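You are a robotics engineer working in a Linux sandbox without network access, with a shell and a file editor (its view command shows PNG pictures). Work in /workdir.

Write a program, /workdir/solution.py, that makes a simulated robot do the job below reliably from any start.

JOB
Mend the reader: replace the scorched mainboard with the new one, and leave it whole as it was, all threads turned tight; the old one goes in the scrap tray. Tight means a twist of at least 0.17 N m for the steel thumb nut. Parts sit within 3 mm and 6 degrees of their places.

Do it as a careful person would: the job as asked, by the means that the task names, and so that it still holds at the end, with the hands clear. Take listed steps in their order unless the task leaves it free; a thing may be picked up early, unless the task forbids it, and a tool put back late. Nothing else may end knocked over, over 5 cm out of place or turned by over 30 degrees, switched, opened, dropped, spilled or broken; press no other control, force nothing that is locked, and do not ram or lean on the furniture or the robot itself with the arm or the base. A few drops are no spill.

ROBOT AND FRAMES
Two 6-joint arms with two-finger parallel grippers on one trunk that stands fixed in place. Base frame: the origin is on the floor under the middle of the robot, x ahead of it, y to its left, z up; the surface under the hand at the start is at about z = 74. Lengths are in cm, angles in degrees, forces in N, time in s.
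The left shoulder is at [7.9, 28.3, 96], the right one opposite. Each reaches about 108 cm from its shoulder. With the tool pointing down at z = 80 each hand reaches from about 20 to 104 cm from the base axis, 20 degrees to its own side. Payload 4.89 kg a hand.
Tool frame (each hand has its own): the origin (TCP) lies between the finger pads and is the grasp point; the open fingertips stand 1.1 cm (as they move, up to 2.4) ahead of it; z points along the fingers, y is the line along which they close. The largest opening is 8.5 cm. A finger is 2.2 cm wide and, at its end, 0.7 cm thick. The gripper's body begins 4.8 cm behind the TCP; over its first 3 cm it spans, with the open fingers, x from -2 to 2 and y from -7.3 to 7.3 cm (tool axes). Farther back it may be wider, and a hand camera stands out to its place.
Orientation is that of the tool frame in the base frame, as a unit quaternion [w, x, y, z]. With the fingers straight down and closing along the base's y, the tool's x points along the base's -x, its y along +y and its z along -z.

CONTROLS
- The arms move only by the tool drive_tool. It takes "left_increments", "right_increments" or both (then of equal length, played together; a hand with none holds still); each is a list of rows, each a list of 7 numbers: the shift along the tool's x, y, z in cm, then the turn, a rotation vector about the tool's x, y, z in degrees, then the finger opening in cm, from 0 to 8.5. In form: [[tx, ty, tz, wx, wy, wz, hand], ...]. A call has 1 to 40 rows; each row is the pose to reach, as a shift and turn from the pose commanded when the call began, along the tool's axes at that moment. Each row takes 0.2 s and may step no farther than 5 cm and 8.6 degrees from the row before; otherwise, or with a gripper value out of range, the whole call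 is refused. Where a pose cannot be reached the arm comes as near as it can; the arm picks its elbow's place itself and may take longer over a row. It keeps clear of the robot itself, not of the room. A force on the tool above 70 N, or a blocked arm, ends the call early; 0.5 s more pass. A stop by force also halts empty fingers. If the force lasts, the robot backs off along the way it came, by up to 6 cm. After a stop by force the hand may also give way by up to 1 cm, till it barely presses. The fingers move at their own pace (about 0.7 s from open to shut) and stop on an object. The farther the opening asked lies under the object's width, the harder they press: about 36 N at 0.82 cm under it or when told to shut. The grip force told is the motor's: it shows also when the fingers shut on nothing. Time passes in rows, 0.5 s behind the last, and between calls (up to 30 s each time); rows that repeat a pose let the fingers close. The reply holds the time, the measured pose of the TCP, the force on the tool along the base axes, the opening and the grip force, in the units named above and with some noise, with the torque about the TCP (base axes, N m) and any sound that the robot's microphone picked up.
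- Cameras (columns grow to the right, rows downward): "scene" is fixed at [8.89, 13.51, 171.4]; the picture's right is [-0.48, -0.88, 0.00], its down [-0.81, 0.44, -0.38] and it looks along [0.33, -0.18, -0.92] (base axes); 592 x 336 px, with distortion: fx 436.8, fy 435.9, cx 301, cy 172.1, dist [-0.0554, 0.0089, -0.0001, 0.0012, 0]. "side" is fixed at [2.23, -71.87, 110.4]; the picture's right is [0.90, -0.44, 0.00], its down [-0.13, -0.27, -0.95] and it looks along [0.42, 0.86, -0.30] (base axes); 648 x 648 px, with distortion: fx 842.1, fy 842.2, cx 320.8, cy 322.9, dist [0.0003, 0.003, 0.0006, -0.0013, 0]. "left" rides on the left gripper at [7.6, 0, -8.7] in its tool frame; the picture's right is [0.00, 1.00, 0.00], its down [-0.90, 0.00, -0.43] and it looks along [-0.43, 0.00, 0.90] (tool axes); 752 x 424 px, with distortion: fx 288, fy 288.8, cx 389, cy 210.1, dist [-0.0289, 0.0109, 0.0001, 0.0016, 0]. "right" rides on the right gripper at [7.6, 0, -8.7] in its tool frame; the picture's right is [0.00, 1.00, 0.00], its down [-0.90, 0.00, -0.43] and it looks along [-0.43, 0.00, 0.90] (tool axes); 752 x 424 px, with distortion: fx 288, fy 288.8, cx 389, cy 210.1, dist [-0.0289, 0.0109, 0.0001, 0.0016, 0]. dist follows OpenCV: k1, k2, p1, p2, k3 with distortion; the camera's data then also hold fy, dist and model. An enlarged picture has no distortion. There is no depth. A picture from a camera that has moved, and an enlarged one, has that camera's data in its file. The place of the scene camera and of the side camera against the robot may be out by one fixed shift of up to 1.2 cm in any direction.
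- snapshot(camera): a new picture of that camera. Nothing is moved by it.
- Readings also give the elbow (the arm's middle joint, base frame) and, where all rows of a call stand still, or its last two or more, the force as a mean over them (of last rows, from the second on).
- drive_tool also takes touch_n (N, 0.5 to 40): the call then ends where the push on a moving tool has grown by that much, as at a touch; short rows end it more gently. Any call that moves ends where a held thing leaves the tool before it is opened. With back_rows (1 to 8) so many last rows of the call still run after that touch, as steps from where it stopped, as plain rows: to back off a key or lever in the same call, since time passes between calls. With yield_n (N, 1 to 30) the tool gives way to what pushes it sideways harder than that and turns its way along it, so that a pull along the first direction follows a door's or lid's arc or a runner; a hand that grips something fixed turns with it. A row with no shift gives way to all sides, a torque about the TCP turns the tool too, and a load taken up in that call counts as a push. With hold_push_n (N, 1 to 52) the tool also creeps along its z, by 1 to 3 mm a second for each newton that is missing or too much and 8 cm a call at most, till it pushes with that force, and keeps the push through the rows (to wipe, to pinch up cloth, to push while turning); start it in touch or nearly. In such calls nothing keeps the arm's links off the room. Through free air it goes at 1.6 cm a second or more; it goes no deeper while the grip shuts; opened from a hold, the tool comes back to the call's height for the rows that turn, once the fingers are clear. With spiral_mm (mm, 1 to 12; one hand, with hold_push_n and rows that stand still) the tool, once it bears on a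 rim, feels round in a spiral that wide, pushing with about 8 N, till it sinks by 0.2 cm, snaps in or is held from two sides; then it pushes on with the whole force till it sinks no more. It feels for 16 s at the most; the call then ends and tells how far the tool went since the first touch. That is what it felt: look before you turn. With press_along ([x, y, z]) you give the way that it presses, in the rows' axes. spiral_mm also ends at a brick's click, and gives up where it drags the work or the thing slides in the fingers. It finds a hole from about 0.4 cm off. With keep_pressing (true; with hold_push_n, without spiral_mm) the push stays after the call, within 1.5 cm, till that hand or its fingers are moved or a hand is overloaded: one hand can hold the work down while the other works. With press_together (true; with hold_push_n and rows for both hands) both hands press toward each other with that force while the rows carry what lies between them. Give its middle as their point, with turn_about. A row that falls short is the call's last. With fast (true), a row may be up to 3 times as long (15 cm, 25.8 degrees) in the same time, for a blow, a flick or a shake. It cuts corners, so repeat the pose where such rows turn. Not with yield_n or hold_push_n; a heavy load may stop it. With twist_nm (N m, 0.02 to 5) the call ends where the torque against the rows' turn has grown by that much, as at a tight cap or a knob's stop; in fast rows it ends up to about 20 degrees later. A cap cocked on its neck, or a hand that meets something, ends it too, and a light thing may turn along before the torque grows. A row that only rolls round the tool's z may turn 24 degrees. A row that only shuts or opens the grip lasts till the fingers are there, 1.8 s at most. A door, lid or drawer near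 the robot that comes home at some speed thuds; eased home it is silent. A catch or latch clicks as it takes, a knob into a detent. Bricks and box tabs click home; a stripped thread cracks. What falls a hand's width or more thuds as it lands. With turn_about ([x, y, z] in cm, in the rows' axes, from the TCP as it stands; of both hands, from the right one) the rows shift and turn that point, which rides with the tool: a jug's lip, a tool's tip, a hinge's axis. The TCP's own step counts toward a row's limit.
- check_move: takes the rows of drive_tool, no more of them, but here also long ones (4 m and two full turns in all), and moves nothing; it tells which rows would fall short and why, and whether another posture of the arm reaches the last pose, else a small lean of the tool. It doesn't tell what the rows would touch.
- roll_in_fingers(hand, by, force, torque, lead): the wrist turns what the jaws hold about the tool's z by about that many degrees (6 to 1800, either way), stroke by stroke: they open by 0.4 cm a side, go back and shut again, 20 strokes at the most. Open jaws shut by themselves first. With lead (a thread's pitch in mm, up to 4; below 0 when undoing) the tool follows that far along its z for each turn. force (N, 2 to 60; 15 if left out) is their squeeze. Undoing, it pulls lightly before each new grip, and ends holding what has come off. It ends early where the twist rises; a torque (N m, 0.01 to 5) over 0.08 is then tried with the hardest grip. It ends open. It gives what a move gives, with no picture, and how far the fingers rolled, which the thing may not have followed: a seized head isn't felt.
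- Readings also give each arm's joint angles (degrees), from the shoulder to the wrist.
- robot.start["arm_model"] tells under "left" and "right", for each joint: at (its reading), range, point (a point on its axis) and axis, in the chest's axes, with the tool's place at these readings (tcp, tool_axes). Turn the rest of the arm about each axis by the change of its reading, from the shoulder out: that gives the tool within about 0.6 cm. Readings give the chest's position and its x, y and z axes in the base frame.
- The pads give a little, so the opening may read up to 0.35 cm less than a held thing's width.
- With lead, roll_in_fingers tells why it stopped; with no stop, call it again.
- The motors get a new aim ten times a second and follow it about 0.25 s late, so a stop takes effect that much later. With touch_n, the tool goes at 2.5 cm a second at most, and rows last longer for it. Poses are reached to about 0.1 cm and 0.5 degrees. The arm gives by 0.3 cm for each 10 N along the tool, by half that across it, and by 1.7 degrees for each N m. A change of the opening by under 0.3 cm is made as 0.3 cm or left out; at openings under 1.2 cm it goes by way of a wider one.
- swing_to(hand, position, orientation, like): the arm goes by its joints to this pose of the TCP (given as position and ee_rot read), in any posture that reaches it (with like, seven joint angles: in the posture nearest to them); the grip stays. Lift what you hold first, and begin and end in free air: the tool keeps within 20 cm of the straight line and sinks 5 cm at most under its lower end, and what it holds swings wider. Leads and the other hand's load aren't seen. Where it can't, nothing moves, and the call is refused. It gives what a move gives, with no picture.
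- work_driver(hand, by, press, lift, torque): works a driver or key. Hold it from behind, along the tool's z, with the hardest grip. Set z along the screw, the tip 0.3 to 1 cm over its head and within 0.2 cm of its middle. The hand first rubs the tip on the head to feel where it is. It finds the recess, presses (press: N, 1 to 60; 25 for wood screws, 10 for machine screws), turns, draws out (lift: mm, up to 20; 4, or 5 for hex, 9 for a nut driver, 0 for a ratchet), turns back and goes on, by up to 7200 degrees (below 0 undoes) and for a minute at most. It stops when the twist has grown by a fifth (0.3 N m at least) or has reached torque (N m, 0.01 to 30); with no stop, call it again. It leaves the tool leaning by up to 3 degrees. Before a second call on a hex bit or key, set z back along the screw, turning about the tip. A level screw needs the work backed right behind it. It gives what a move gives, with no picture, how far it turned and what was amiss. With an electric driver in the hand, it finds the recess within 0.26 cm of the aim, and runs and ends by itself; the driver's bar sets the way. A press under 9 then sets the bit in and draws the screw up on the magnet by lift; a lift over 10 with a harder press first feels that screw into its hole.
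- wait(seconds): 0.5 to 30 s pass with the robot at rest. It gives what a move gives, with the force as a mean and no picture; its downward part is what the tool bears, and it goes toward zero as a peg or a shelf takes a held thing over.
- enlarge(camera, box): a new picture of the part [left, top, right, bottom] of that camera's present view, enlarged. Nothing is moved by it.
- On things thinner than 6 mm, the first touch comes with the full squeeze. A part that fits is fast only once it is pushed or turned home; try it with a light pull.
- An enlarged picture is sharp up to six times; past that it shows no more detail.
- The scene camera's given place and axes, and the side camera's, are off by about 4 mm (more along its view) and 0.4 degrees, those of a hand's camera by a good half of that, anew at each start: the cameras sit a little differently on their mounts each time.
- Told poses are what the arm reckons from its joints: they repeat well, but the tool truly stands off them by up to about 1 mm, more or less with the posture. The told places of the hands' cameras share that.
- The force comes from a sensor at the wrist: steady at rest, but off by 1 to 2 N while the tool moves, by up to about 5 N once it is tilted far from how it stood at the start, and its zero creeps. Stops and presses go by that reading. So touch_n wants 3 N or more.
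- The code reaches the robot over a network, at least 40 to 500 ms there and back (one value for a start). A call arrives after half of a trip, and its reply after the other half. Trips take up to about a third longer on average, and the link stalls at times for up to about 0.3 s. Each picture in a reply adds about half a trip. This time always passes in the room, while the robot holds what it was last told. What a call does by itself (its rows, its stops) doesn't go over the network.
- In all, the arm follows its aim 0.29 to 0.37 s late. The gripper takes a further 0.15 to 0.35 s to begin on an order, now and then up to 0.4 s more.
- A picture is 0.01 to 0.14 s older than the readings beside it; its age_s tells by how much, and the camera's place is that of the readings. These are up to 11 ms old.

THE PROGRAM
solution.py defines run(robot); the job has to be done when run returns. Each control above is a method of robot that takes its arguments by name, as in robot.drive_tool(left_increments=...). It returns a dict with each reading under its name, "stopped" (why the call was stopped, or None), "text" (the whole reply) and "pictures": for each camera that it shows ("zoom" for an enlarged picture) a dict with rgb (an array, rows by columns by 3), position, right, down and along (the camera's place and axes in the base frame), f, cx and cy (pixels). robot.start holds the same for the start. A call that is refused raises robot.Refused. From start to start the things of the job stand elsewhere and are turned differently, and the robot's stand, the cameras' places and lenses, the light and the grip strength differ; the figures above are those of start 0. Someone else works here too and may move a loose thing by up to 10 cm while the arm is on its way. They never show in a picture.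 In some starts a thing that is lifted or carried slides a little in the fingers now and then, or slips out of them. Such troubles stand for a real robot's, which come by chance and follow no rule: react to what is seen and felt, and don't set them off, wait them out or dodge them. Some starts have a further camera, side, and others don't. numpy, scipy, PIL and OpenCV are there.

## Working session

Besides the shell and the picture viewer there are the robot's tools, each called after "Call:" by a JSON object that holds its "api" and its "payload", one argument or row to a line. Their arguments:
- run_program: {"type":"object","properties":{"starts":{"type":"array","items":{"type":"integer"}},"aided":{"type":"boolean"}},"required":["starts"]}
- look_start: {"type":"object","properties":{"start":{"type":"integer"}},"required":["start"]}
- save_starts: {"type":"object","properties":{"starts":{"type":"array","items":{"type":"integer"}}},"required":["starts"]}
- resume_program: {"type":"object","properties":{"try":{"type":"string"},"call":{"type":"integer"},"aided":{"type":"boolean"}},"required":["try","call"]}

Start 0 reads:
clock: 0.0
left_position: [44.73, 33.84, 99.61]
left_ee_rot: [0.001, 0.0, 1.0, 0.0]
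left_force: [0.1, -0.1, -0.1]
left_torque: [0.01, 0.02, 0.0]
left_finger_gap: 8.53
left_grasp_force: 0.1
left_joint angles: [-7.9, -13.0, 0.0, 123.3, 110.4, 90.0, -7.9]
left_elbow: [-3.41, 40.01, 137.39]
right_position: [55.63, -6.7, 105.6]
right_ee_rot: [0.0, 0.0, 1.0, 0.0]
right_force: [-0.2, 0.0, 0.0]
right_torque: [0.0, -0.03, 0.0]
right_finger_gap: 8.53
right_grasp_force: 0.0
right_joint angles: [22.7, 14.9, 0.0, 85.8, 100.7, 90.0, 22.7]
right_elbow: [15.78, -37.22, 137.1]
chest position: [0.01, -0.0, 95.99]
chest axes: [[1.0, -0.0004, 0.0], [0.0004, 1.0, 0.0], [0.0, 0.0, 1.0]]
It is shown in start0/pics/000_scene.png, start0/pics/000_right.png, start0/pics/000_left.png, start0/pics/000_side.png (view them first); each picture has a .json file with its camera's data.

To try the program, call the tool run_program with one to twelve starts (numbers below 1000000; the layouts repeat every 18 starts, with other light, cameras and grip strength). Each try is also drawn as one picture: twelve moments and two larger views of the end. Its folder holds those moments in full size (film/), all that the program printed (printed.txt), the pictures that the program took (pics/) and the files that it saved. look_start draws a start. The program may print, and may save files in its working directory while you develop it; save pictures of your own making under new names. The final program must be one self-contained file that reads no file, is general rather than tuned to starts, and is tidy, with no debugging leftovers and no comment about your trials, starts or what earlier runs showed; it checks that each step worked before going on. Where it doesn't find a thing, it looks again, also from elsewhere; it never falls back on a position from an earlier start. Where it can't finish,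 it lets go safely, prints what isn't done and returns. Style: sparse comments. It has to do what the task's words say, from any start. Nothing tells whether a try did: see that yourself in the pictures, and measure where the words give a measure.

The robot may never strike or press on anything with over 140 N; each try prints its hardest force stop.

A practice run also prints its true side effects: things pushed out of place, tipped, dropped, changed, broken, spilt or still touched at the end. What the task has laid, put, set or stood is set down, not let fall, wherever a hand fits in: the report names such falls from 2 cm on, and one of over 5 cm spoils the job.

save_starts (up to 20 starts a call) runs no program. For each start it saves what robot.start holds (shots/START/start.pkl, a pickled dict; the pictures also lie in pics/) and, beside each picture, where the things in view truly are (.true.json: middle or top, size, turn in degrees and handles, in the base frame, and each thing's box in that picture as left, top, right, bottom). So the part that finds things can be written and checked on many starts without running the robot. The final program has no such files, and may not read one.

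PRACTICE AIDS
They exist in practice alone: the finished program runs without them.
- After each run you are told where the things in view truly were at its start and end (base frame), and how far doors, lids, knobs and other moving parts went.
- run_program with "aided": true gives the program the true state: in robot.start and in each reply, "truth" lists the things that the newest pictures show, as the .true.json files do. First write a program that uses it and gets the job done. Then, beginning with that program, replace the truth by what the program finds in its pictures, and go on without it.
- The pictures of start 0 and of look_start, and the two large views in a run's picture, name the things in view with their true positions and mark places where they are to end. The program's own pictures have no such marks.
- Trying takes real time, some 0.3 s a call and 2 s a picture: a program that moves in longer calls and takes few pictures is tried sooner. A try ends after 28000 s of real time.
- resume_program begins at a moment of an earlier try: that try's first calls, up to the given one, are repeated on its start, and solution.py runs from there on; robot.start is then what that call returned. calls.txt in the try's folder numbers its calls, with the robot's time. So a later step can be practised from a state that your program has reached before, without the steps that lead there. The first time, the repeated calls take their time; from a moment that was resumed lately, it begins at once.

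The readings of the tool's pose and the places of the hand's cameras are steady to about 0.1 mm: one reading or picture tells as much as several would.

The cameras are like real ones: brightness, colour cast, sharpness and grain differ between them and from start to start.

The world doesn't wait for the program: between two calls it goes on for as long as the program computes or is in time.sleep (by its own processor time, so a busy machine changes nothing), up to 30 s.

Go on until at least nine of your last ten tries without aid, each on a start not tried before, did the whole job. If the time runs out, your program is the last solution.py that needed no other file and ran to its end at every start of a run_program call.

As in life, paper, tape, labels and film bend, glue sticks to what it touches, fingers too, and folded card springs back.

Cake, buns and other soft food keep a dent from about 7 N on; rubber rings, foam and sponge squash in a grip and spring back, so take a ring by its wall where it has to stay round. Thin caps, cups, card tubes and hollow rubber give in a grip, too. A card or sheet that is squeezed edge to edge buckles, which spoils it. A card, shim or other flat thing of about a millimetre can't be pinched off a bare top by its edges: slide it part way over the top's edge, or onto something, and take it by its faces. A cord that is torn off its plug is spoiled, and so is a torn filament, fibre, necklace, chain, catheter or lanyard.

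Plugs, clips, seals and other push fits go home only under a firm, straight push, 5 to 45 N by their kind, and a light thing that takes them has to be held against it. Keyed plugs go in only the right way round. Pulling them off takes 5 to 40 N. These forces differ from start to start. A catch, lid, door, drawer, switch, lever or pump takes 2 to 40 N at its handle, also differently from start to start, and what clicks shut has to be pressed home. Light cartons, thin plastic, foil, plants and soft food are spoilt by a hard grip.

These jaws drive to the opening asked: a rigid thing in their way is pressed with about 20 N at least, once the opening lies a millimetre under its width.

```bash
cd /workdir; ls -laR . | head -50; cat start0/pics/*.json; nproc; free -g
```

```text
.:
total 16
drwxr-xr-x  4 agent agent 4096 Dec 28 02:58 .
drwxr-xr-x 22 root  root  4096 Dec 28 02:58 ..
drwxr-xr-x  2 agent agent 4096 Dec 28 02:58 pics
drwxr-xr-x  3 agent agent 4096 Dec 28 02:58 start0

./pics:
total 8
drwxr-xr-x 2 agent agent 4096 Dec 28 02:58 .
drwxr-xr-x 4 agent agent 4096 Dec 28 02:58 ..

./start0:
total 12
drwxr-xr-x 3 agent agent 4096 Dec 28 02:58 .
drwxr-xr-x 4 agent agent 4096 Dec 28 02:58 ..
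drwxr-xr-x 2 agent agent 4096 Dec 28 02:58 pics

./start0/pics:
total 1736
drwxr-xr-x 2 agent agent   4096 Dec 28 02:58 .
drwxr-xr-x 3 agent agent   4096 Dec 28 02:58 ..
-rw-r--r-- 1 agent agent    271 Jan  1  1970 000_left.json
-rw-r--r-- 1 agent agent 435403 Jan  1  1970 000_left.png
-rw-r--r-- 1 agent agent    270 Jan  1  1970 000_right.json
-rw-r--r-- 1 agent agent 458804 Jan  1  1970 000_right.png
-rw-r--r-- 1 agent agent    274 Jan  1  1970 000_scene.json
-rw-r--r-- 1 agent agent 283539 Jan  1  1970 000_scene.png
-rw-r--r-- 1 agent agent    269 Jan  1  1970 000_side.json
-rw-r--r-- 1 agent agent 564785 Jan  1  1970 000_side.png
{"position": [37.14, 33.71, 108.36], "right": [0.0006, 1.0, 0.0007], "down": [0.9021, -0.0008, 0.4316], "along": [0.4316, 0.0003, -0.9021], "f": 288.0, "cx": 389.0, "cy": 210.1, "fy": 288.8, "dist": [-0.0289, 0.0109, 0.0001, 0.0016, 0], "model": "radial", "age_s": 0.029}{"position": [48.03, -6.71, 114.23], "right": [0.0003, 1.0, 0.001], "down": [0.9026, -0.0006, 0.4306], "along": [0.4306, 0.0007, -0.9026], "f": 288.0, "cx": 389.0, "cy": 210.1, "fy": 288.8, "dist": [-0.0289, 0.0109, 0.0001, 0.0016, 0], "model": "radial", "age_s": 0.035}{"position": [8.89, 13.51, 171.4], "right": [-0.4778, -0.8784, 0.0], "down": [-0.8124, 0.4419, -0.3804], "along": [0.3341, -0.1818, -0.9248], "f": 436.8, "cx": 301.0, "cy": 172.1, "fy": 435.9, "dist": [-0.0554, 0.0089, -0.0001, 0.0012, 0], "model": "radial", "age_s": 0.028}{"position": [2.23, -71.87, 110.4], "right": [0.9004, -0.4351, 0.0], "down": [-0.1304, -0.2699, -0.954], "along": [0.4151, 0.859, -0.2997], "f": 842.1, "cx": 320.8, "cy": 322.9, "fy": 842.2, "dist": [0.0003, 0.003, 0.0006, -0.0013, 0], "model": "radial", "age_s": 0.04}2
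               total        used        free      shared  buff/cache   available
Mem:               3           0           3           0           0           3
Swap:              0           0           0
```

View /workdir/start0/pics/000_scene.png

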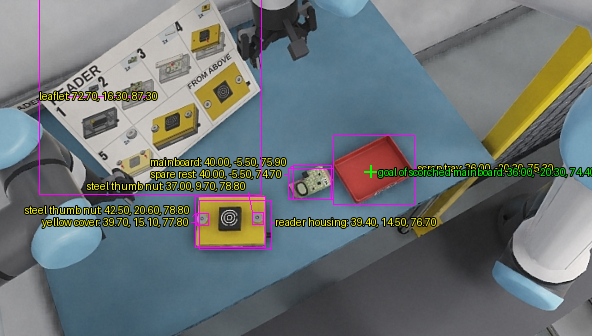

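View /workdir/start0/pics/000_right.png

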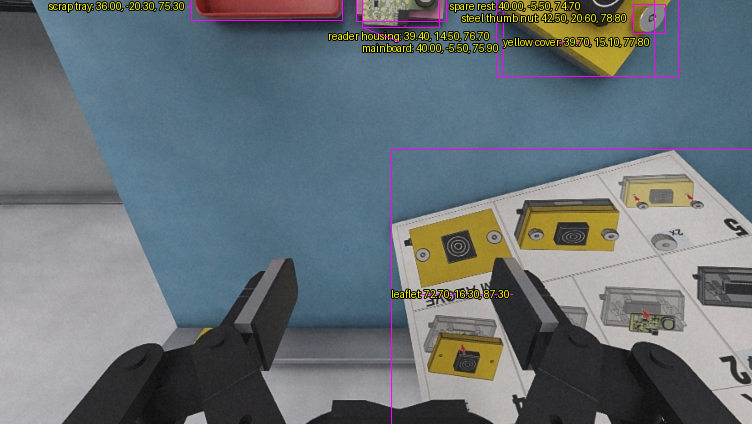

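View /workdir/start0/pics/000_left.png

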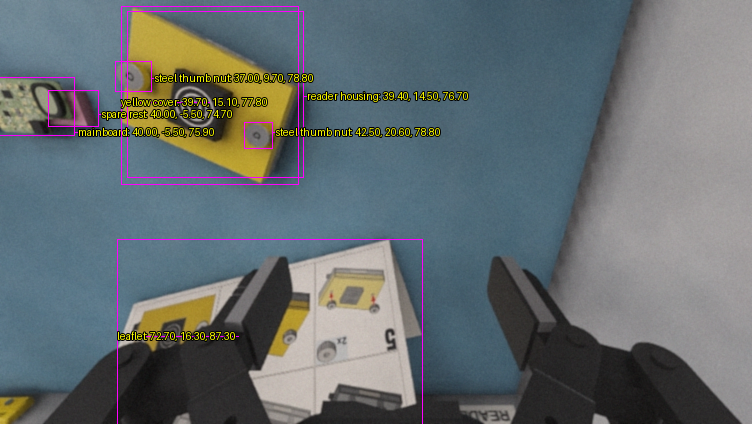

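View /workdir/start0/pics/000_side.png

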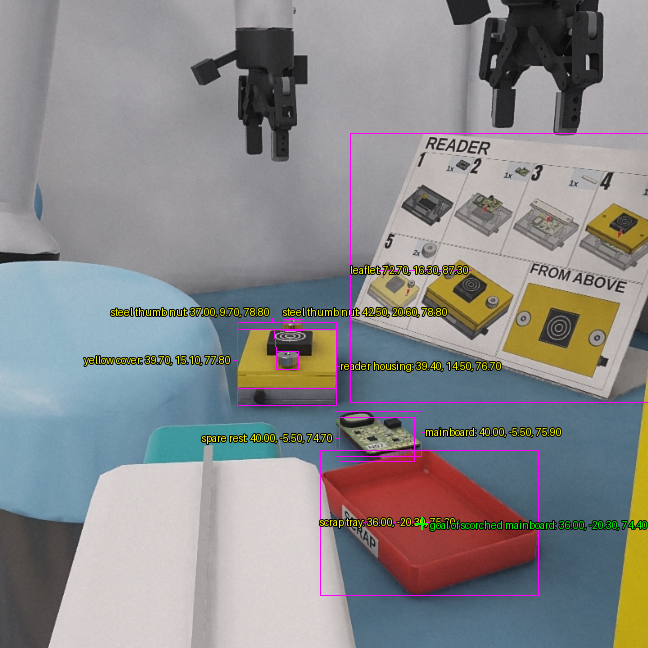

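Call:
{"api": "save_starts", "payload": {
  "starts": [0,1,2,3,4,5,6,7,8,9,10,11,12,13,14,15,16,17]
}}

```text
shots/0: start.pkl, pics/000_scene.true.json, pics/000_right.true.json, pics/000_left.true.json, pics/000_side.true.json
shots/1: start.pkl, pics/000_scene.true.json, pics/000_right.true.json, pics/000_left.true.json, pics/000_side.true.json
shots/2: start.pkl, pics/000_scene.true.json, pics/000_right.true.json, pics/000_left.true.json, pics/000_side.true.json
shots/3: start.pkl, pics/000_scene.true.json, pics/000_right.true.json, pics/000_left.true.json, pics/000_side.true.json
shots/4: start.pkl, pics/000_scene.true.json, pics/000_right.true.json, pics/000_left.true.json, pics/000_side.true.json
shots/5: start.pkl, pics/000_scene.true.json, pics/000_right.true.json, pics/000_left.true.json, pics/000_side.true.json
shots/6: start.pkl, pics/000_scene.true.json, pics/000_right.true.json, pics/000_left.true.json, pics/000_side.true.json
shots/7: start.pkl, pics/000_scene.true.json, pics/000_right.true.json, pics/000_left.true.json, pics/000_side.true.json
shots/8: start.pkl, pics/000_scene.true.json, pics/000_right.true.json, pics/000_left.true.json, pics/000_side.true.json
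shots/9: start.pkl, pics/000_scene.true.json, pics/000_right.true.json, pics/000_left.true.json, pics/000_side.true.json
shots/10: start.pkl, pics/000_scene.true.json, pics/000_right.true.json, pics/000_left.true.json, pics/000_side.true.json
shots/11: start.pkl, pics/000_scene.true.json, pics/000_right.true.json, pics/000_left.true.json, pics/000_side.true.json
shots/12: start.pkl, pics/000_scene.true.json, pics/000_right.true.json, pics/000_left.true.json, pics/000_side.true.json
shots/13: start.pkl, pics/000_scene.true.json, pics/000_right.true.json, pics/000_left.true.json, pics/000_side.true.json
shots/14: start.pkl, pics/000_scene.true.json, pics/000_right.true.json, pics/000_left.true.json, pics/000_side.true.json
shots/15: start.pkl, pics/000_scene.true.json, pics/000_right.true.json, pics/000_left.true.json, pics/000_side.true.json
shots/16: start.pkl, pics/000_scene.true.json, pics/000_right.true.json, pics/000_left.true.json, pics/000_side.true.json
shots/17: start.pkl, pics/000_scene.true.json, pics/000_right.true.json, pics/000_left.true.json, pics/000_side.true.json
```

```bash
cd /workdir; ls -R shots | head -40; for f in shots/0/pics/*.true.json; do echo $f; cat $f; echo; done; python3 -c "
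import pickle
d=pickle.load(open('shots/0/start.pkl','rb'))
for k,v in d.items():
    if k!='pictures': print(k,':',v)
for k,v in d['pictures'].items(): print(k,{a:b for a,b in v.items() if a!='rgb'})
"
```

```text
shots:
0
1
10
11
12
13
14
15
16
17
2
3
4
5
6
7
8
9

shots/0:
pics
start.pkl

shots/0/pics:
000_left.json
000_left.png
000_left.true.json
000_right.json
000_right.png
000_right.true.json
000_scene.json
000_scene.png
000_scene.true.json
000_side.json
000_side.png
000_side.true.json

shots/1:
pics
shots/0/pics/000_left.true.json
{"time_s": 0.0, "things": [{"name": "reader housing", "centre": [39.4, 14.5, 76.7], "size": [16.3, 11.0, 5.4], "yaw": -117.0, "tilt": 0, "foot_top_z": [74.0, 79.4], "box": [127, 11, 303, 177]}, {"name": "mainboard", "centre": [40.0, -5.5, 75.9], "size": [5.6, 8.4, 1.0], "yaw": -3.0, "tilt": 0, "foot_top_z": [75.4, 76.4], "box": [-3, 77, 74, 135]}, {"name": "yellow cover", "centre": [39.7, 15.1, 77.8], "size": [15.0, 11.0, 3.6], "yaw": -117.0, "tilt": 0, "foot_top_z": [76.0, 79.6], "box": [121, 6, 298, 184]}, {"name": "steel thumb nut", "centre": [42.5, 20.6, 78.8], "size": [2.4, 2.4, 1.5], "yaw": -117.0, "tilt": 0, "foot_top_z": [78.0, 79.5], "box": [244, 122, 272, 148]}, {"name": "steel thumb nut", "centre": [37.0, 9.7, 78.8], "size": [2.4, 2.4, 1.5], "yaw": -117.0, "tilt": 0, "foot_top_z": [78.0, 79.5], "box": [115, 61, 151, 91]}, {"name": "scrap tray", "top": [36.0, -20.3, 74.4], "size": [14.8, 10.4], "yaw": -90.0}, {"name": "spare rest", "centre": [40.0, -5.5, 74.7], "size": [10.0, 3.6, 1.4], "yaw": -93.0, "tilt": 0, "foot_top_z": [74.0, 75.4], "box": [48, 90, 98, 126]}, {"name": "leaflet", "centre": [72.7, 16.3, 87.3], "size": [42.0, 19.3, 26.5], "yaw": -74.0, "tilt": 0, "foot_top_z": [74.0, 100.5], "box": [117, 239, 422, 431]}, {"name":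 "scrap tray", "centre": [36.0, -20.3, 75.3], "size": [16.0, 11.5, 2.6], "yaw": -90.0, "tilt": 0, "foot_top_z": [74.0, 76.6]}]}
shots/0/pics/000_right.true.json
{"time_s": 0.0, "things": [{"name": "reader housing", "centre": [39.4, 14.5, 76.7], "size": [16.3, 11.0, 5.4], "yaw": -117.0, "tilt": 0, "foot_top_z": [74.0, 79.4], "box": [496, -11, 654, 76]}, {"name": "mainboard", "centre": [40.0, -5.5, 75.9], "size": [5.6, 8.4, 1.0], "yaw": -3.0, "tilt": 0, "foot_top_z": [75.4, 76.4], "box": [362, -11, 439, 27]}, {"name": "yellow cover", "centre": [39.7, 15.1, 77.8], "size": [15.0, 11.0, 3.6], "yaw": -117.0, "tilt": 0, "foot_top_z": [76.0, 79.6], "box": [503, -11, 678, 76]}, {"name": "steel thumb nut", "centre": [42.5, 20.6, 78.8], "size": [2.4, 2.4, 1.5], "yaw": -117.0, "tilt": 0, "foot_top_z": [78.0, 79.5], "box": [633, 4, 665, 33]}, {"name": "steel thumb nut", "centre": [37.0, 9.7, 78.8], "size": [2.4, 2.4, 1.5], "yaw": -117.0, "tilt": 0, "foot_top_z": [78.0, 79.5]}, {"name": "scrap tray", "top": [36.0, -20.3, 74.4], "size": [14.8, 10.4], "yaw": -90.0}, {"name": "spare rest", "centre": [40.0, -5.5, 74.7], "size": [10.0, 3.6, 1.4], "yaw": -93.0, "tilt": 0, "foot_top_z": [74.0, 75.4], "box": [356, -11, 446, 21]}, {"name": "leaflet", "centre": [72.7, 16.3, 87.3], "size": [42.0, 19.3, 26.5], "yaw": -74.0, "tilt": 0, "foot_top_z": [74.0, 100.5], "box": [391, 149, 790, 435]}, {"name": "scrap tray", "centre": [36.0, -20.3, 75.3], "size": [16.0, 11.5, 2.6], "yaw": -90.0, "tilt": 0, "foot_top_z": [74.0, 76.6], "box": [191, -11, 342, 20]}]}
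shots/0/pics/000_scene.true.json
{"time_s": 0.0, "things": [{"name": "reader housing", "centre": [39.4, 14.5, 76.7], "size": [16.3, 11.0, 5.4], "yaw": -117.0, "tilt": 0, "foot_top_z": [74.0, 79.4], "box": [199, 200, 271, 249]}, {"name": "mainboard", "centre": [40.0, -5.5, 75.9], "size": [5.6, 8.4, 1.0], "yaw": -3.0, "tilt": 0, "foot_top_z": [75.4, 76.4], "box": [293, 165, 331, 199]}, {"name": "yellow cover", "centre": [39.7, 15.1, 77.8], "size": [15.0, 11.0, 3.6], "yaw": -117.0, "tilt": 0, "foot_top_z": [76.0, 79.6], "box": [195, 196, 265, 247]}, {"name": "steel thumb nut", "centre": [42.5, 20.6, 78.8], "size": [2.4, 2.4, 1.5], "yaw": -117.0, "tilt": 0, "foot_top_z": [78.0, 79.5], "box": [196, 213, 208, 225]}, {"name": "steel thumb nut", "centre": [37.0, 9.7, 78.8], "size": [2.4, 2.4, 1.5], "yaw": -117.0, "tilt": 0, "foot_top_z": [78.0, 79.5], "box": [252, 212, 263, 224]}, {"name": "scrap tray", "top": [36.0, -20.3, 74.4], "size": [14.8, 10.4], "yaw": -90.0}, {"name": "spare rest", "centre": [40.0, -5.5, 74.7], "size": [10.0, 3.6, 1.4], "yaw": -93.0, "tilt": 0, "foot_top_z": [74.0, 75.4], "box": [288, 168, 333, 199]}, {"name": "leaflet", "centre": [72.7, 16.3, 87.3], "size": [42.0, 19.3, 26.5], "yaw": -74.0, "tilt": 0, "foot_top_z": [74.0, 100.5], "box": [39, -5, 261, 194]}, {"name": "scrap tray", "centre": [36.0, -20.3, 75.3], "size": [16.0, 11.5, 2.6], "yaw": -90.0, "tilt": 0, "foot_top_z": [74.0, 76.6], "box": [333, 135, 414, 204]}]}
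shots/0/pics/000_side.true.json
{"time_s": 0.0, "things": [{"name": "reader housing", "centre": [39.4, 14.5, 76.7], "size": [16.3, 11.0, 5.4], "yaw": -117.0, "tilt": 0, "foot_top_z": [74.0, 79.4], "box": [237, 322, 336, 405]}, {"name": "mainboard", "centre": [40.0, -5.5, 75.9], "size": [5.6, 8.4, 1.0], "yaw": -3.0, "tilt": 0, "foot_top_z": [75.4, 76.4], "box": [335, 411, 421, 456]}, {"name": "yellow cover", "centre": [39.7, 15.1, 77.8], "size": [15.0, 11.0, 3.6], "yaw": -117.0, "tilt": 0, "foot_top_z": [76.0, 79.6], "box": [237, 329, 336, 388]}, {"name": "steel thumb nut", "centre": [42.5, 20.6, 78.8], "size": [2.4, 2.4, 1.5], "yaw": -117.0, "tilt": 0, "foot_top_z": [78.0, 79.5], "box": [283, 319, 303, 330]}, {"name": "steel thumb nut", "centre": [37.0, 9.7, 78.8], "size": [2.4, 2.4, 1.5], "yaw": -117.0, "tilt": 0, "foot_top_z": [78.0, 79.5], "box": [276, 351, 298, 369]}, {"name": "scrap tray", "top": [36.0, -20.3, 74.4], "size": [14.8, 10.4], "yaw": -90.0}, {"name": "spare rest", "centre": [40.0, -5.5, 74.7], "size": [10.0, 3.6, 1.4], "yaw": -93.0, "tilt": 0, "foot_top_z": [74.0, 75.4], "box": [339, 417, 414, 461]}, {"name": "leaflet", "centre": [72.7, 16.3, 87.3], "size": [42.0, 19.3, 26.5], "yaw": -74.0, "tilt": 0, "foot_top_z": [74.0, 100.5], "box": [350, 133, 651, 402]}, {"name": "scrap tray", "centre": [36.0, -20.3, 75.3], "size": [16.0, 11.5, 2.6], "yaw": -90.0, "tilt": 0, "foot_top_z": [74.0, 76.6], "box": [320, 450, 538, 595]}]}
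stopped : None
text : clock: 0.0
left_position: [44.73, 33.84, 99.61]
left_ee_rot: [0.001, 0.0, 1.0, 0.0]
left_force: [0.1, -0.1, -0.1]
left_torque: [0.01, 0.02, 0.0]
left_finger_gap: 8.53
left_grasp_force: 0.1
left_joint angles: [-7.9, -13.0, 0.0, 123.3, 110.4, 90.0, -7.9]
left_elbow: [-3.41, 40.01, 137.39]
right_position: [55.63, -6.7, 105.6]
right_ee_rot: [0.0, 0.0, 1.0, 0.0]
right_force: [-0.2, 0.0, 0.0]
right_torque: [0.0, -0.03, 0.0]
right_finger_gap: 8.53
right_grasp_force: 0.0
right_joint angles: [22.7, 14.9, 0.0, 85.8, 100.7, 90.0, 22.7]
right_elbow: [15.78, -37.22, 137.1]
chest position: [0.01, -0.0, 95.99]
chest axes: [[1.0, -0.0004, 0.0], [0.0004, 1.0, 0.0], [0.0, 0.0, 1.0]]
clock : 0.0
left_position : [44.73, 33.84, 99.61]
left_ee_rot : [0.001, 0.0, 1.0, 0.0]
left_force : [0.1, -0.1, -0.1]
left_torque : [0.01, 0.02, 0.0]
left_finger_gap : 8.53
left_grasp_force : 0.1
left_joint angles : [-7.9, -13.0, 0.0, 123.3, 110.4, 90.0, -7.9]
left_elbow : [-3.41, 40.01, 137.39]
right_position : [55.63, -6.7, 105.6]
right_ee_rot : [0.0, 0.0, 1.0, 0.0]
right_force : [-0.2, 0.0, 0.0]
right_torque : [0.0, -0.03, 0.0]
right_finger_gap : 8.53
right_grasp_force : 0.0
right_joint angles : [22.7, 14.9, 0.0, 85.8, 100.7, 90.0, 22.7]
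right_elbow : [15.78, -37.22, 137.1]
chest position : [0.01, -0.0, 95.99]
chest axes : [[1.0, -0.0004, 0.0], [0.0004, 1.0, 0.0], [0.0, 0.0, 1.0]]
arm_model : {'left': {'at': [-7.9, -13.02, 0.01, 123.3, 110.37, 89.98, -7.92], 'range': [[-170.0, 170.0], [-95.0, 112.0], [0.0, 0.0], [2.0, 164.0], [-66.0, 273.0], [-170.0, 170.0], [-175.0, 175.0]], 'point': [[6.0, 42.0, 0.0], [7.9, 28.33, 0.0], [7.9, 28.33, 0.0], [-3.39, 39.99, 41.41], [33.03, 45.04, 27.82], [34.78, 32.46, 27.82], [44.7, 33.84, 17.84]], 'axis': [[0.0, 0.0, -1.0], [-0.1374, 0.9905, 0.0], [0.0, 0.0, 0.0], [-0.1374, 0.9905, 0.0], [0.1374, -0.9905, 0.0], [0.9905, 0.1374, 0.0016], [-0.0016, 0.0001, 1.0]], 'slides': [False, False, False, False, False, False, False], 'tcp': [44.72, 33.84, 3.63], 'tool_axes': [[-1.0, 0.0004, -0.0016], [0.0004, 1.0, -0.0001], [0.0016, -0.0001, -1.0]]}, 'right': {'at': [22.73, 14.86, 0.0, 85.85, 100.74, 90.0, 22.75], 'range': [[-170.0, 170.0], [-95.0, 112.0], [0.0, 0.0], [2.0, 164.0], [-66.0, 273.0], [-170.0, 170.0], [-175.0, 175.0]], 'point': [[6.0, -42.0, 0.0], [0.67, -29.27, 0.0], [0.67, -29.27, 0.0], [15.78, -37.14, 41.08], [51.31, -22.26, 33.8], [46.4, -10.55, 33.8], [55.63, -6.68, 23.81]], 'axis': [[0.0, 0.0, 1.0], [-0.3863, 0.9224, 0.0], [0.0, 0.0, 0.0], [-0.3863, 0.9224, 0.0], [0.3863, -0.9224, 0.0], [-0.9224, -0.3863, -0.0007], [0.0007, 0.0003, -1.0]], 'slides': [False, False, False, False, False, False, False], 'tcp': [55.64, -6.68, 9.6], 'tool_axes': [[-1.0, 0.0004, -0.0007], [0.0004, 1.0, 0.0003], [0.0007, 0.0003, -1.0]]}}
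scene {'position': array([  8.89,  13.51, 171.4 ]), 'right': array([-0.4778, -0.8784,  0.    ]), 'down': array([-0.8124,  0.4419, -0.3804]), 'along': array([ 0.3341, -0.1818, -0.9248]), 'f': 436.8, 'cx': 301.0, 'cy': 172.1, 'fy': 435.9, 'dist': array([-0.0554,  0.0089, -0.0001,  0.0012,  0.    ]), 'model': 'radial', 'age_s': 0.028}
right {'position': array([ 48.03,  -6.71, 114.23]), 'right': array([3.e-04, 1.e+00, 1.e-03]), 'down': array([ 9.026e-01, -6.000e-04,  4.306e-01]), 'along': array([ 4.306e-01,  7.000e-04, -9.026e-01]), 'f': 288.0, 'cx': 389.0, 'cy': 210.1, 'fy': 288.8, 'dist': array([-0.0289,  0.0109,  0.0001,  0.0016,  0.    ]), 'model': 'radial', 'age_s': 0.035}
left {'position': array([ 37.14,  33.71, 108.36]), 'right': array([6.e-04, 1.e+00, 7.e-04]), 'down': array([ 9.021e-01, -8.000e-04,  4.316e-01]), 'along': array([ 4.316e-01,  3.000e-04, -9.021e-01]), 'f': 288.0, 'cx': 389.0, 'cy': 210.1, 'fy': 288.8, 'dist': array([-0.0289,  0.0109,  0.0001,  0.0016,  0.    ]), 'model': 'radial', 'age_s': 0.029}
side {'position': array([  2.23, -71.87, 110.4 ]), 'right': array([ 0.9004, -0.4351,  0.    ]), 'down': array([-0.1304, -0.2699, -0.954 ]), 'along': array([ 0.4151,  0.859 , -0.2997]), 'f': 842.1, 'cx': 320.8, 'cy': 322.9, 'fy': 842.2, 'dist': array([ 0.0003,  0.003 ,  0.0006, -0.0013,  0.    ]), 'model': 'radial', 'age_s': 0.04}
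```

```bash
cd /workdir; cat > summ.py <<'EOF'
import json,glob,pickle
for s in range(18):
    d=pickle.load(open(f'shots/{s}/start.pkl','rb'))
    th={}
    for f in glob.glob(f'shots/{s}/pics/*.true.json'):
        for t in json.load(open(f))['things']:
            t=dict(t); t.pop('box',None)
            th[json.dumps(t)]=t
    print('==',s, list(d['pictures']), d['left_position'], d['right_position'], d['chest position'], d['pictures']['scene']['position'])
    for t in sorted(th.values(),key=lambda t:t['name']):
        print('   ',t['name'],t.get('centre',t.get('top')),t['size'],t['yaw'])
EOF
python3 summ.py
python3 -c "
from PIL import Image
W=Image.new('RGB',(592*3,336*6))
for s in range(18):
    W.paste(Image.open(f'shots/{s}/pics/000_scene.png').resize((592,336)),((s%3)*592,(s//3)*336))
W.save('m_scene.png')
"
```

```text
== 0 ['scene', 'right', 'left', 'side'] [44.73, 33.84, 99.61] [55.63, -6.7, 105.6] [0.01, -0.0, 95.99] [  8.89  13.51 171.4 ]
    leaflet [72.7, 16.3, 87.3] [42.0, 19.3, 26.5] -74.0
    mainboard [40.0, -5.5, 75.9] [5.6, 8.4, 1.0] -3.0
    reader housing [39.4, 14.5, 76.7] [16.3, 11.0, 5.4] -117.0
    scrap tray [36.0, -20.3, 74.4] [14.8, 10.4] -90.0
    scrap tray [36.0, -20.3, 75.3] [16.0, 11.5, 2.6] -90.0
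    spare rest [40.0, -5.5, 74.7] [10.0, 3.6, 1.4] -93.0
    steel thumb nut [42.5, 20.6, 78.8] [2.4, 2.4, 1.5] -117.0
    steel thumb nut [37.0, 9.7, 78.8] [2.4, 2.4, 1.5] -117.0
    yellow cover [39.7, 15.1, 77.8] [15.0, 11.0, 3.6] -117.0
== 1 ['scene', 'right', 'left', 'side'] [57.72, 31.73, 100.36] [59.54, -22.58, 98.8] [0.01, -0.01, 96.0] [ 22.9   29.03 200.6 ]
    leaflet [90.7, 4.8, 87.3] [42.0, 19.3, 26.5] -88.0
    mainboard [74.4, -18.9, 75.9] [5.6, 8.4, 1.0] 8.0
    reader housing [63.3, 9.2, 76.7] [16.3, 11.0, 5.4] -109.0
    scrap tray [51.0, -20.3, 74.4] [14.8, 10.4] -90.0
    scrap tray [51.0, -20.3, 75.3] [16.0, 11.5, 2.6] -90.0
    spare rest [74.4, -18.9, 74.7] [10.0, 3.6, 1.4] -82.0
    steel thumb nut [65.5, 15.5, 78.8] [2.4, 2.4, 1.5] -109.0
    steel thumb nut [61.5, 4.0, 78.8] [2.4, 2.4, 1.5] -109.0
    yellow cover [63.5, 9.8, 77.8] [15.0, 11.0, 3.6] -109.0
== 2 ['scene', 'right', 'left', 'side'] [37.05, 42.12, 106.46] [47.24, 4.48, 106.3] [0.01, 0.01, 95.98] [  6.08  13.34 169.53]
    leaflet [71.9, 2.4, 87.3] [42.0, 19.3, 26.5] -82.0
    mainboard [44.4, -17.4, 75.9] [5.6, 8.4, 1.0] 1.0
    reader housing [37.2, 19.5, 76.7] [16.3, 11.0, 5.4] -48.0
    scrap tray [42.8, -1.7, 74.4] [14.8, 10.4] -173.0
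    scrap tray [42.8, -1.7, 75.3] [16.0, 11.5, 2.6] -173.0
    spare rest [44.4, -17.4, 74.7] [10.0, 3.6, 1.4] -89.0
    steel thumb nut [32.7, 24.5, 78.8] [2.4, 2.4, 1.5] -48.0
    steel thumb nut [40.8, 15.5, 78.8] [2.4, 2.4, 1.5] -48.0
    yellow cover [36.7, 20.0, 77.8] [15.0, 11.0, 3.6] -48.0
== 3 ['scene', 'right', 'left', 'side'] [66.51, 33.84, 107.3] [69.88, -24.36, 102.0] [0.01, -0.01, 96.01] [ 20.33   1.77 176.41]
    leaflet [71.8, 7.1, 87.3] [42.0, 19.3, 26.5] -97.0
    mainboard [53.4, -10.9, 75.9] [5.6, 8.4, 1.0] -1.0
    reader housing [44.3, 6.6, 76.7] [16.3, 11.0, 5.4] -134.0
    scrap tray [36.0, -20.3, 74.4] [14.8, 10.4] -90.0
    scrap tray [36.0, -20.3, 75.3] [16.0, 11.5, 2.6] -90.0
    spare rest [53.4, -10.9, 74.7] [10.0, 3.6, 1.4] -91.0
    steel thumb nut [49.0, 11.4, 78.8] [2.4, 2.4, 1.5] -134.0
    steel thumb nut [40.4, 2.7, 78.8] [2.4, 2.4, 1.5] -134.0
    yellow cover [44.7, 7.1, 77.8] [15.0, 11.0, 3.6] -134.0
== 4 ['scene', 'right', 'left', 'side'] [58.8, 36.34, 101.65] [55.47, -8.04, 108.62] [-0.01, -0.0, 96.0] [  6.76   3.18 170.61]
    leaflet [70.1, 0.1, 87.3] [42.0, 19.3, 26.5] -95.0
    mainboard [49.6, -9.3, 75.9] [5.6, 8.4, 1.0] 8.0
    reader housing [42.7, 10.7, 76.7] [16.3, 11.0, 5.4] -79.0
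    scrap tray [36.0, -20.3, 74.4] [14.8, 10.4] -90.0
    scrap tray [36.0, -20.3, 75.3] [16.0, 11.5, 2.6] -90.0
    spare rest [49.6, -9.3, 74.7] [10.0, 3.6, 1.4] -82.0
    steel thumb nut [41.4, 17.3, 78.8] [2.4, 2.4, 1.5] -79.0
    steel thumb nut [43.7, 5.3, 78.8] [2.4, 2.4, 1.5] -79.0
    yellow cover [42.5, 11.3, 77.8] [15.0, 11.0, 3.6] -79.0
== 5 ['scene', 'right', 'left', 'side'] [60.05, 39.2, 104.57] [59.21, -11.53, 99.35] [-0.01, 0.01, 96.01] [ 15.58  17.76 175.76]
    leaflet [66.5, 16.5, 87.3] [42.0, 19.3, 26.5] -100.0
    mainboard [55.4, -15.4, 75.9] [5.6, 8.4, 1.0] -9.0
    reader housing [38.1, 8.8, 76.7] [16.3, 11.0, 5.4] -144.0
    scrap tray [36.0, -20.3, 74.4] [14.8, 10.4] -90.0
    scrap tray [36.0, -20.3, 75.3] [16.0, 11.5, 2.6] -90.0
    spare rest [55.4, -15.4, 74.7] [10.0, 3.6, 1.4] -99.0
    steel thumb nut [43.6, 12.7, 78.8] [2.4, 2.4, 1.5] -144.0
    steel thumb nut [33.7, 5.6, 78.8] [2.4, 2.4, 1.5] -144.0
    yellow cover [38.6, 9.2, 77.8] [15.0, 11.0, 3.6] -144.0
== 6 ['scene', 'right', 'left', 'side'] [49.37, 35.81, 103.69] [55.77, -5.34, 102.41] [0.01, 0.0, 95.99] [ 36.41 -31.34 199.64]
    mainboard [69.0, -23.6, 75.9] [5.6, 8.4, 1.0] -9.0
    reader housing [63.8, 20.0, 76.7] [16.3, 11.0, 5.4] -117.0
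    scrap tray [69.1, -2.6, 74.4] [14.8, 10.4] -21.0
    scrap tray [69.1, -2.6, 75.3] [16.0, 11.5, 2.6] -21.0
    spare rest [69.0, -23.6, 74.7] [10.0, 3.6, 1.4] -99.0
    steel thumb nut [66.8, 26.0, 78.8] [2.4, 2.4, 1.5] -117.0
    steel thumb nut [61.3, 15.1, 78.8] [2.4, 2.4, 1.5] -117.0
    yellow cover [64.1, 20.6, 77.8] [15.0, 11.0, 3.6] -117.0
== 7 ['scene', 'right', 'left', 'side'] [71.14, 32.08, 102.0] [53.05, -18.24, 107.47] [-0.01, -0.01, 95.99] [ 49.64   9.36 170.38]
    leaflet [89.8, 5.5, 87.3] [42.0, 19.3, 26.5] -92.0
    mainboard [69.5, -22.5, 75.9] [5.6, 8.4, 1.0] -15.0
    reader housing [67.0, 9.0, 76.7] [16.3, 11.0, 5.4] -119.0
    scrap tray [56.0, -20.3, 74.4] [14.8, 10.4] -90.0
    scrap tray [56.0, -20.3, 75.3] [16.0, 11.5, 2.6] -90.0
    spare rest [69.5, -22.5, 74.7] [10.0, 3.6, 1.4] -105.0
    steel thumb nut [70.2, 14.9, 78.8] [2.4, 2.4, 1.5] -119.0
    steel thumb nut [64.4, 4.2, 78.8] [2.4, 2.4, 1.5] -119.0
    yellow cover [67.3, 9.6, 77.8] [15.0, 11.0, 3.6] -119.0
== 8 ['scene', 'right', 'left', 'side'] [63.05, 38.65, 98.4] [62.4, -21.72, 98.69] [-0.0, 0.01, 96.0] [ 37.32 -15.44 168.47]
    leaflet [94.9, -1.6, 87.3] [42.0, 19.3, 26.5] -103.0
    mainboard [68.4, -9.4, 75.9] [5.6, 8.4, 1.0] 11.0
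    reader housing [67.0, 12.6, 76.7] [16.3, 11.0, 5.4] -80.0
    scrap tray [56.0, -20.3, 74.4] [14.8, 10.4] -90.0
    scrap tray [56.0, -20.3, 75.3] [16.0, 11.5, 2.6] -90.0
    spare rest [68.4, -9.4, 74.7] [10.0, 3.6, 1.4] -79.0
    steel thumb nut [65.8, 19.2, 78.8] [2.4, 2.4, 1.5] -80.0
    steel thumb nut [68.0, 7.2, 78.8] [2.4, 2.4, 1.5] -80.0
    yellow cover [66.9, 13.2, 77.8] [15.0, 11.0, 3.6] -80.0
== 9 ['scene', 'right', 'left', 'side'] [62.8, 30.05, 102.64] [55.15, -9.98, 104.46] [0.01, -0.01, 96.01] [ 60.43 -11.2  175.27]
    leaflet [85.0, 15.0, 87.3] [42.0, 19.3, 26.5] -77.0
    mainboard [84.5, -14.4, 75.9] [5.6, 8.4, 1.0] 28.0
    reader housing [60.9, 12.8, 76.7] [16.3, 11.0, 5.4] -102.0
    scrap tray [56.0, -20.3, 74.4] [14.8, 10.4] -90.0
    scrap tray [56.0, -20.3, 75.3] [16.0, 11.5, 2.6] -90.0
    spare rest [84.5, -14.4, 74.7] [10.0, 3.6, 1.4] -62.0
    steel thumb nut [62.3, 19.4, 78.8] [2.4, 2.4, 1.5] -102.0
    steel thumb nut [59.8, 7.5, 78.8] [2.4, 2.4, 1.5] -102.0
    yellow cover [61.0, 13.5, 77.8] [15.0, 11.0, 3.6] -102.0
== 10 ['scene', 'right', 'left', 'side'] [57.68, 28.18, 104.87] [54.24, -14.1, 98.91] [-0.0, 0.02, 96.01] [ 29.42   2.83 168.08]
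    leaflet [92.2, 14.7, 87.3] [42.0, 19.3, 26.5] -80.0
    mainboard [73.3, -11.6, 75.9] [5.6, 8.4, 1.0] -17.0
    reader housing [65.8, 14.2, 76.7] [16.3, 11.0, 5.4] -99.0
    scrap tray [56.0, -20.3, 74.4] [14.8, 10.4] -90.0
    scrap tray [56.0, -20.3, 75.3] [16.0, 11.5, 2.6] -90.0
    spare rest [73.3, -11.6, 74.7] [10.0, 3.6, 1.4] -107.0
    steel thumb nut [66.8, 20.9, 78.8] [2.4, 2.4, 1.5] -99.0
    steel thumb nut [65.0, 8.8, 78.8] [2.4, 2.4, 1.5] -99.0
    yellow cover [65.9, 14.9, 77.8] [15.0, 11.0, 3.6] -99.0
== 11 ['scene', 'right', 'left', 'side'] [57.85, 18.2, 106.15] [66.46, -30.44, 101.1] [-0.01, -0.01, 96.01] [ 90.82   1.63 169.99]
    mainboard [98.6, -20.1, 75.9] [5.6, 8.4, 1.0] -16.0
    reader housing [77.8, 0.9, 76.7] [16.3, 11.0, 5.4] -123.0
    scrap tray [76.0, -20.3, 74.4] [14.8, 10.4] -90.0
    scrap tray [76.0, -20.3, 75.3] [16.0, 11.5, 2.6] -90.0
    spare rest [98.6, -20.1, 74.7] [10.0, 3.6, 1.4] -106.0Traceback (most recent call last):
  File "/workdir/summ.py", line 11, in <module>
    print('   ',t['name'],t.get('centre',t.get('top')),t['size'],t['yaw'])
                                                       ~^^^^^^^^
KeyError: 'size'
```

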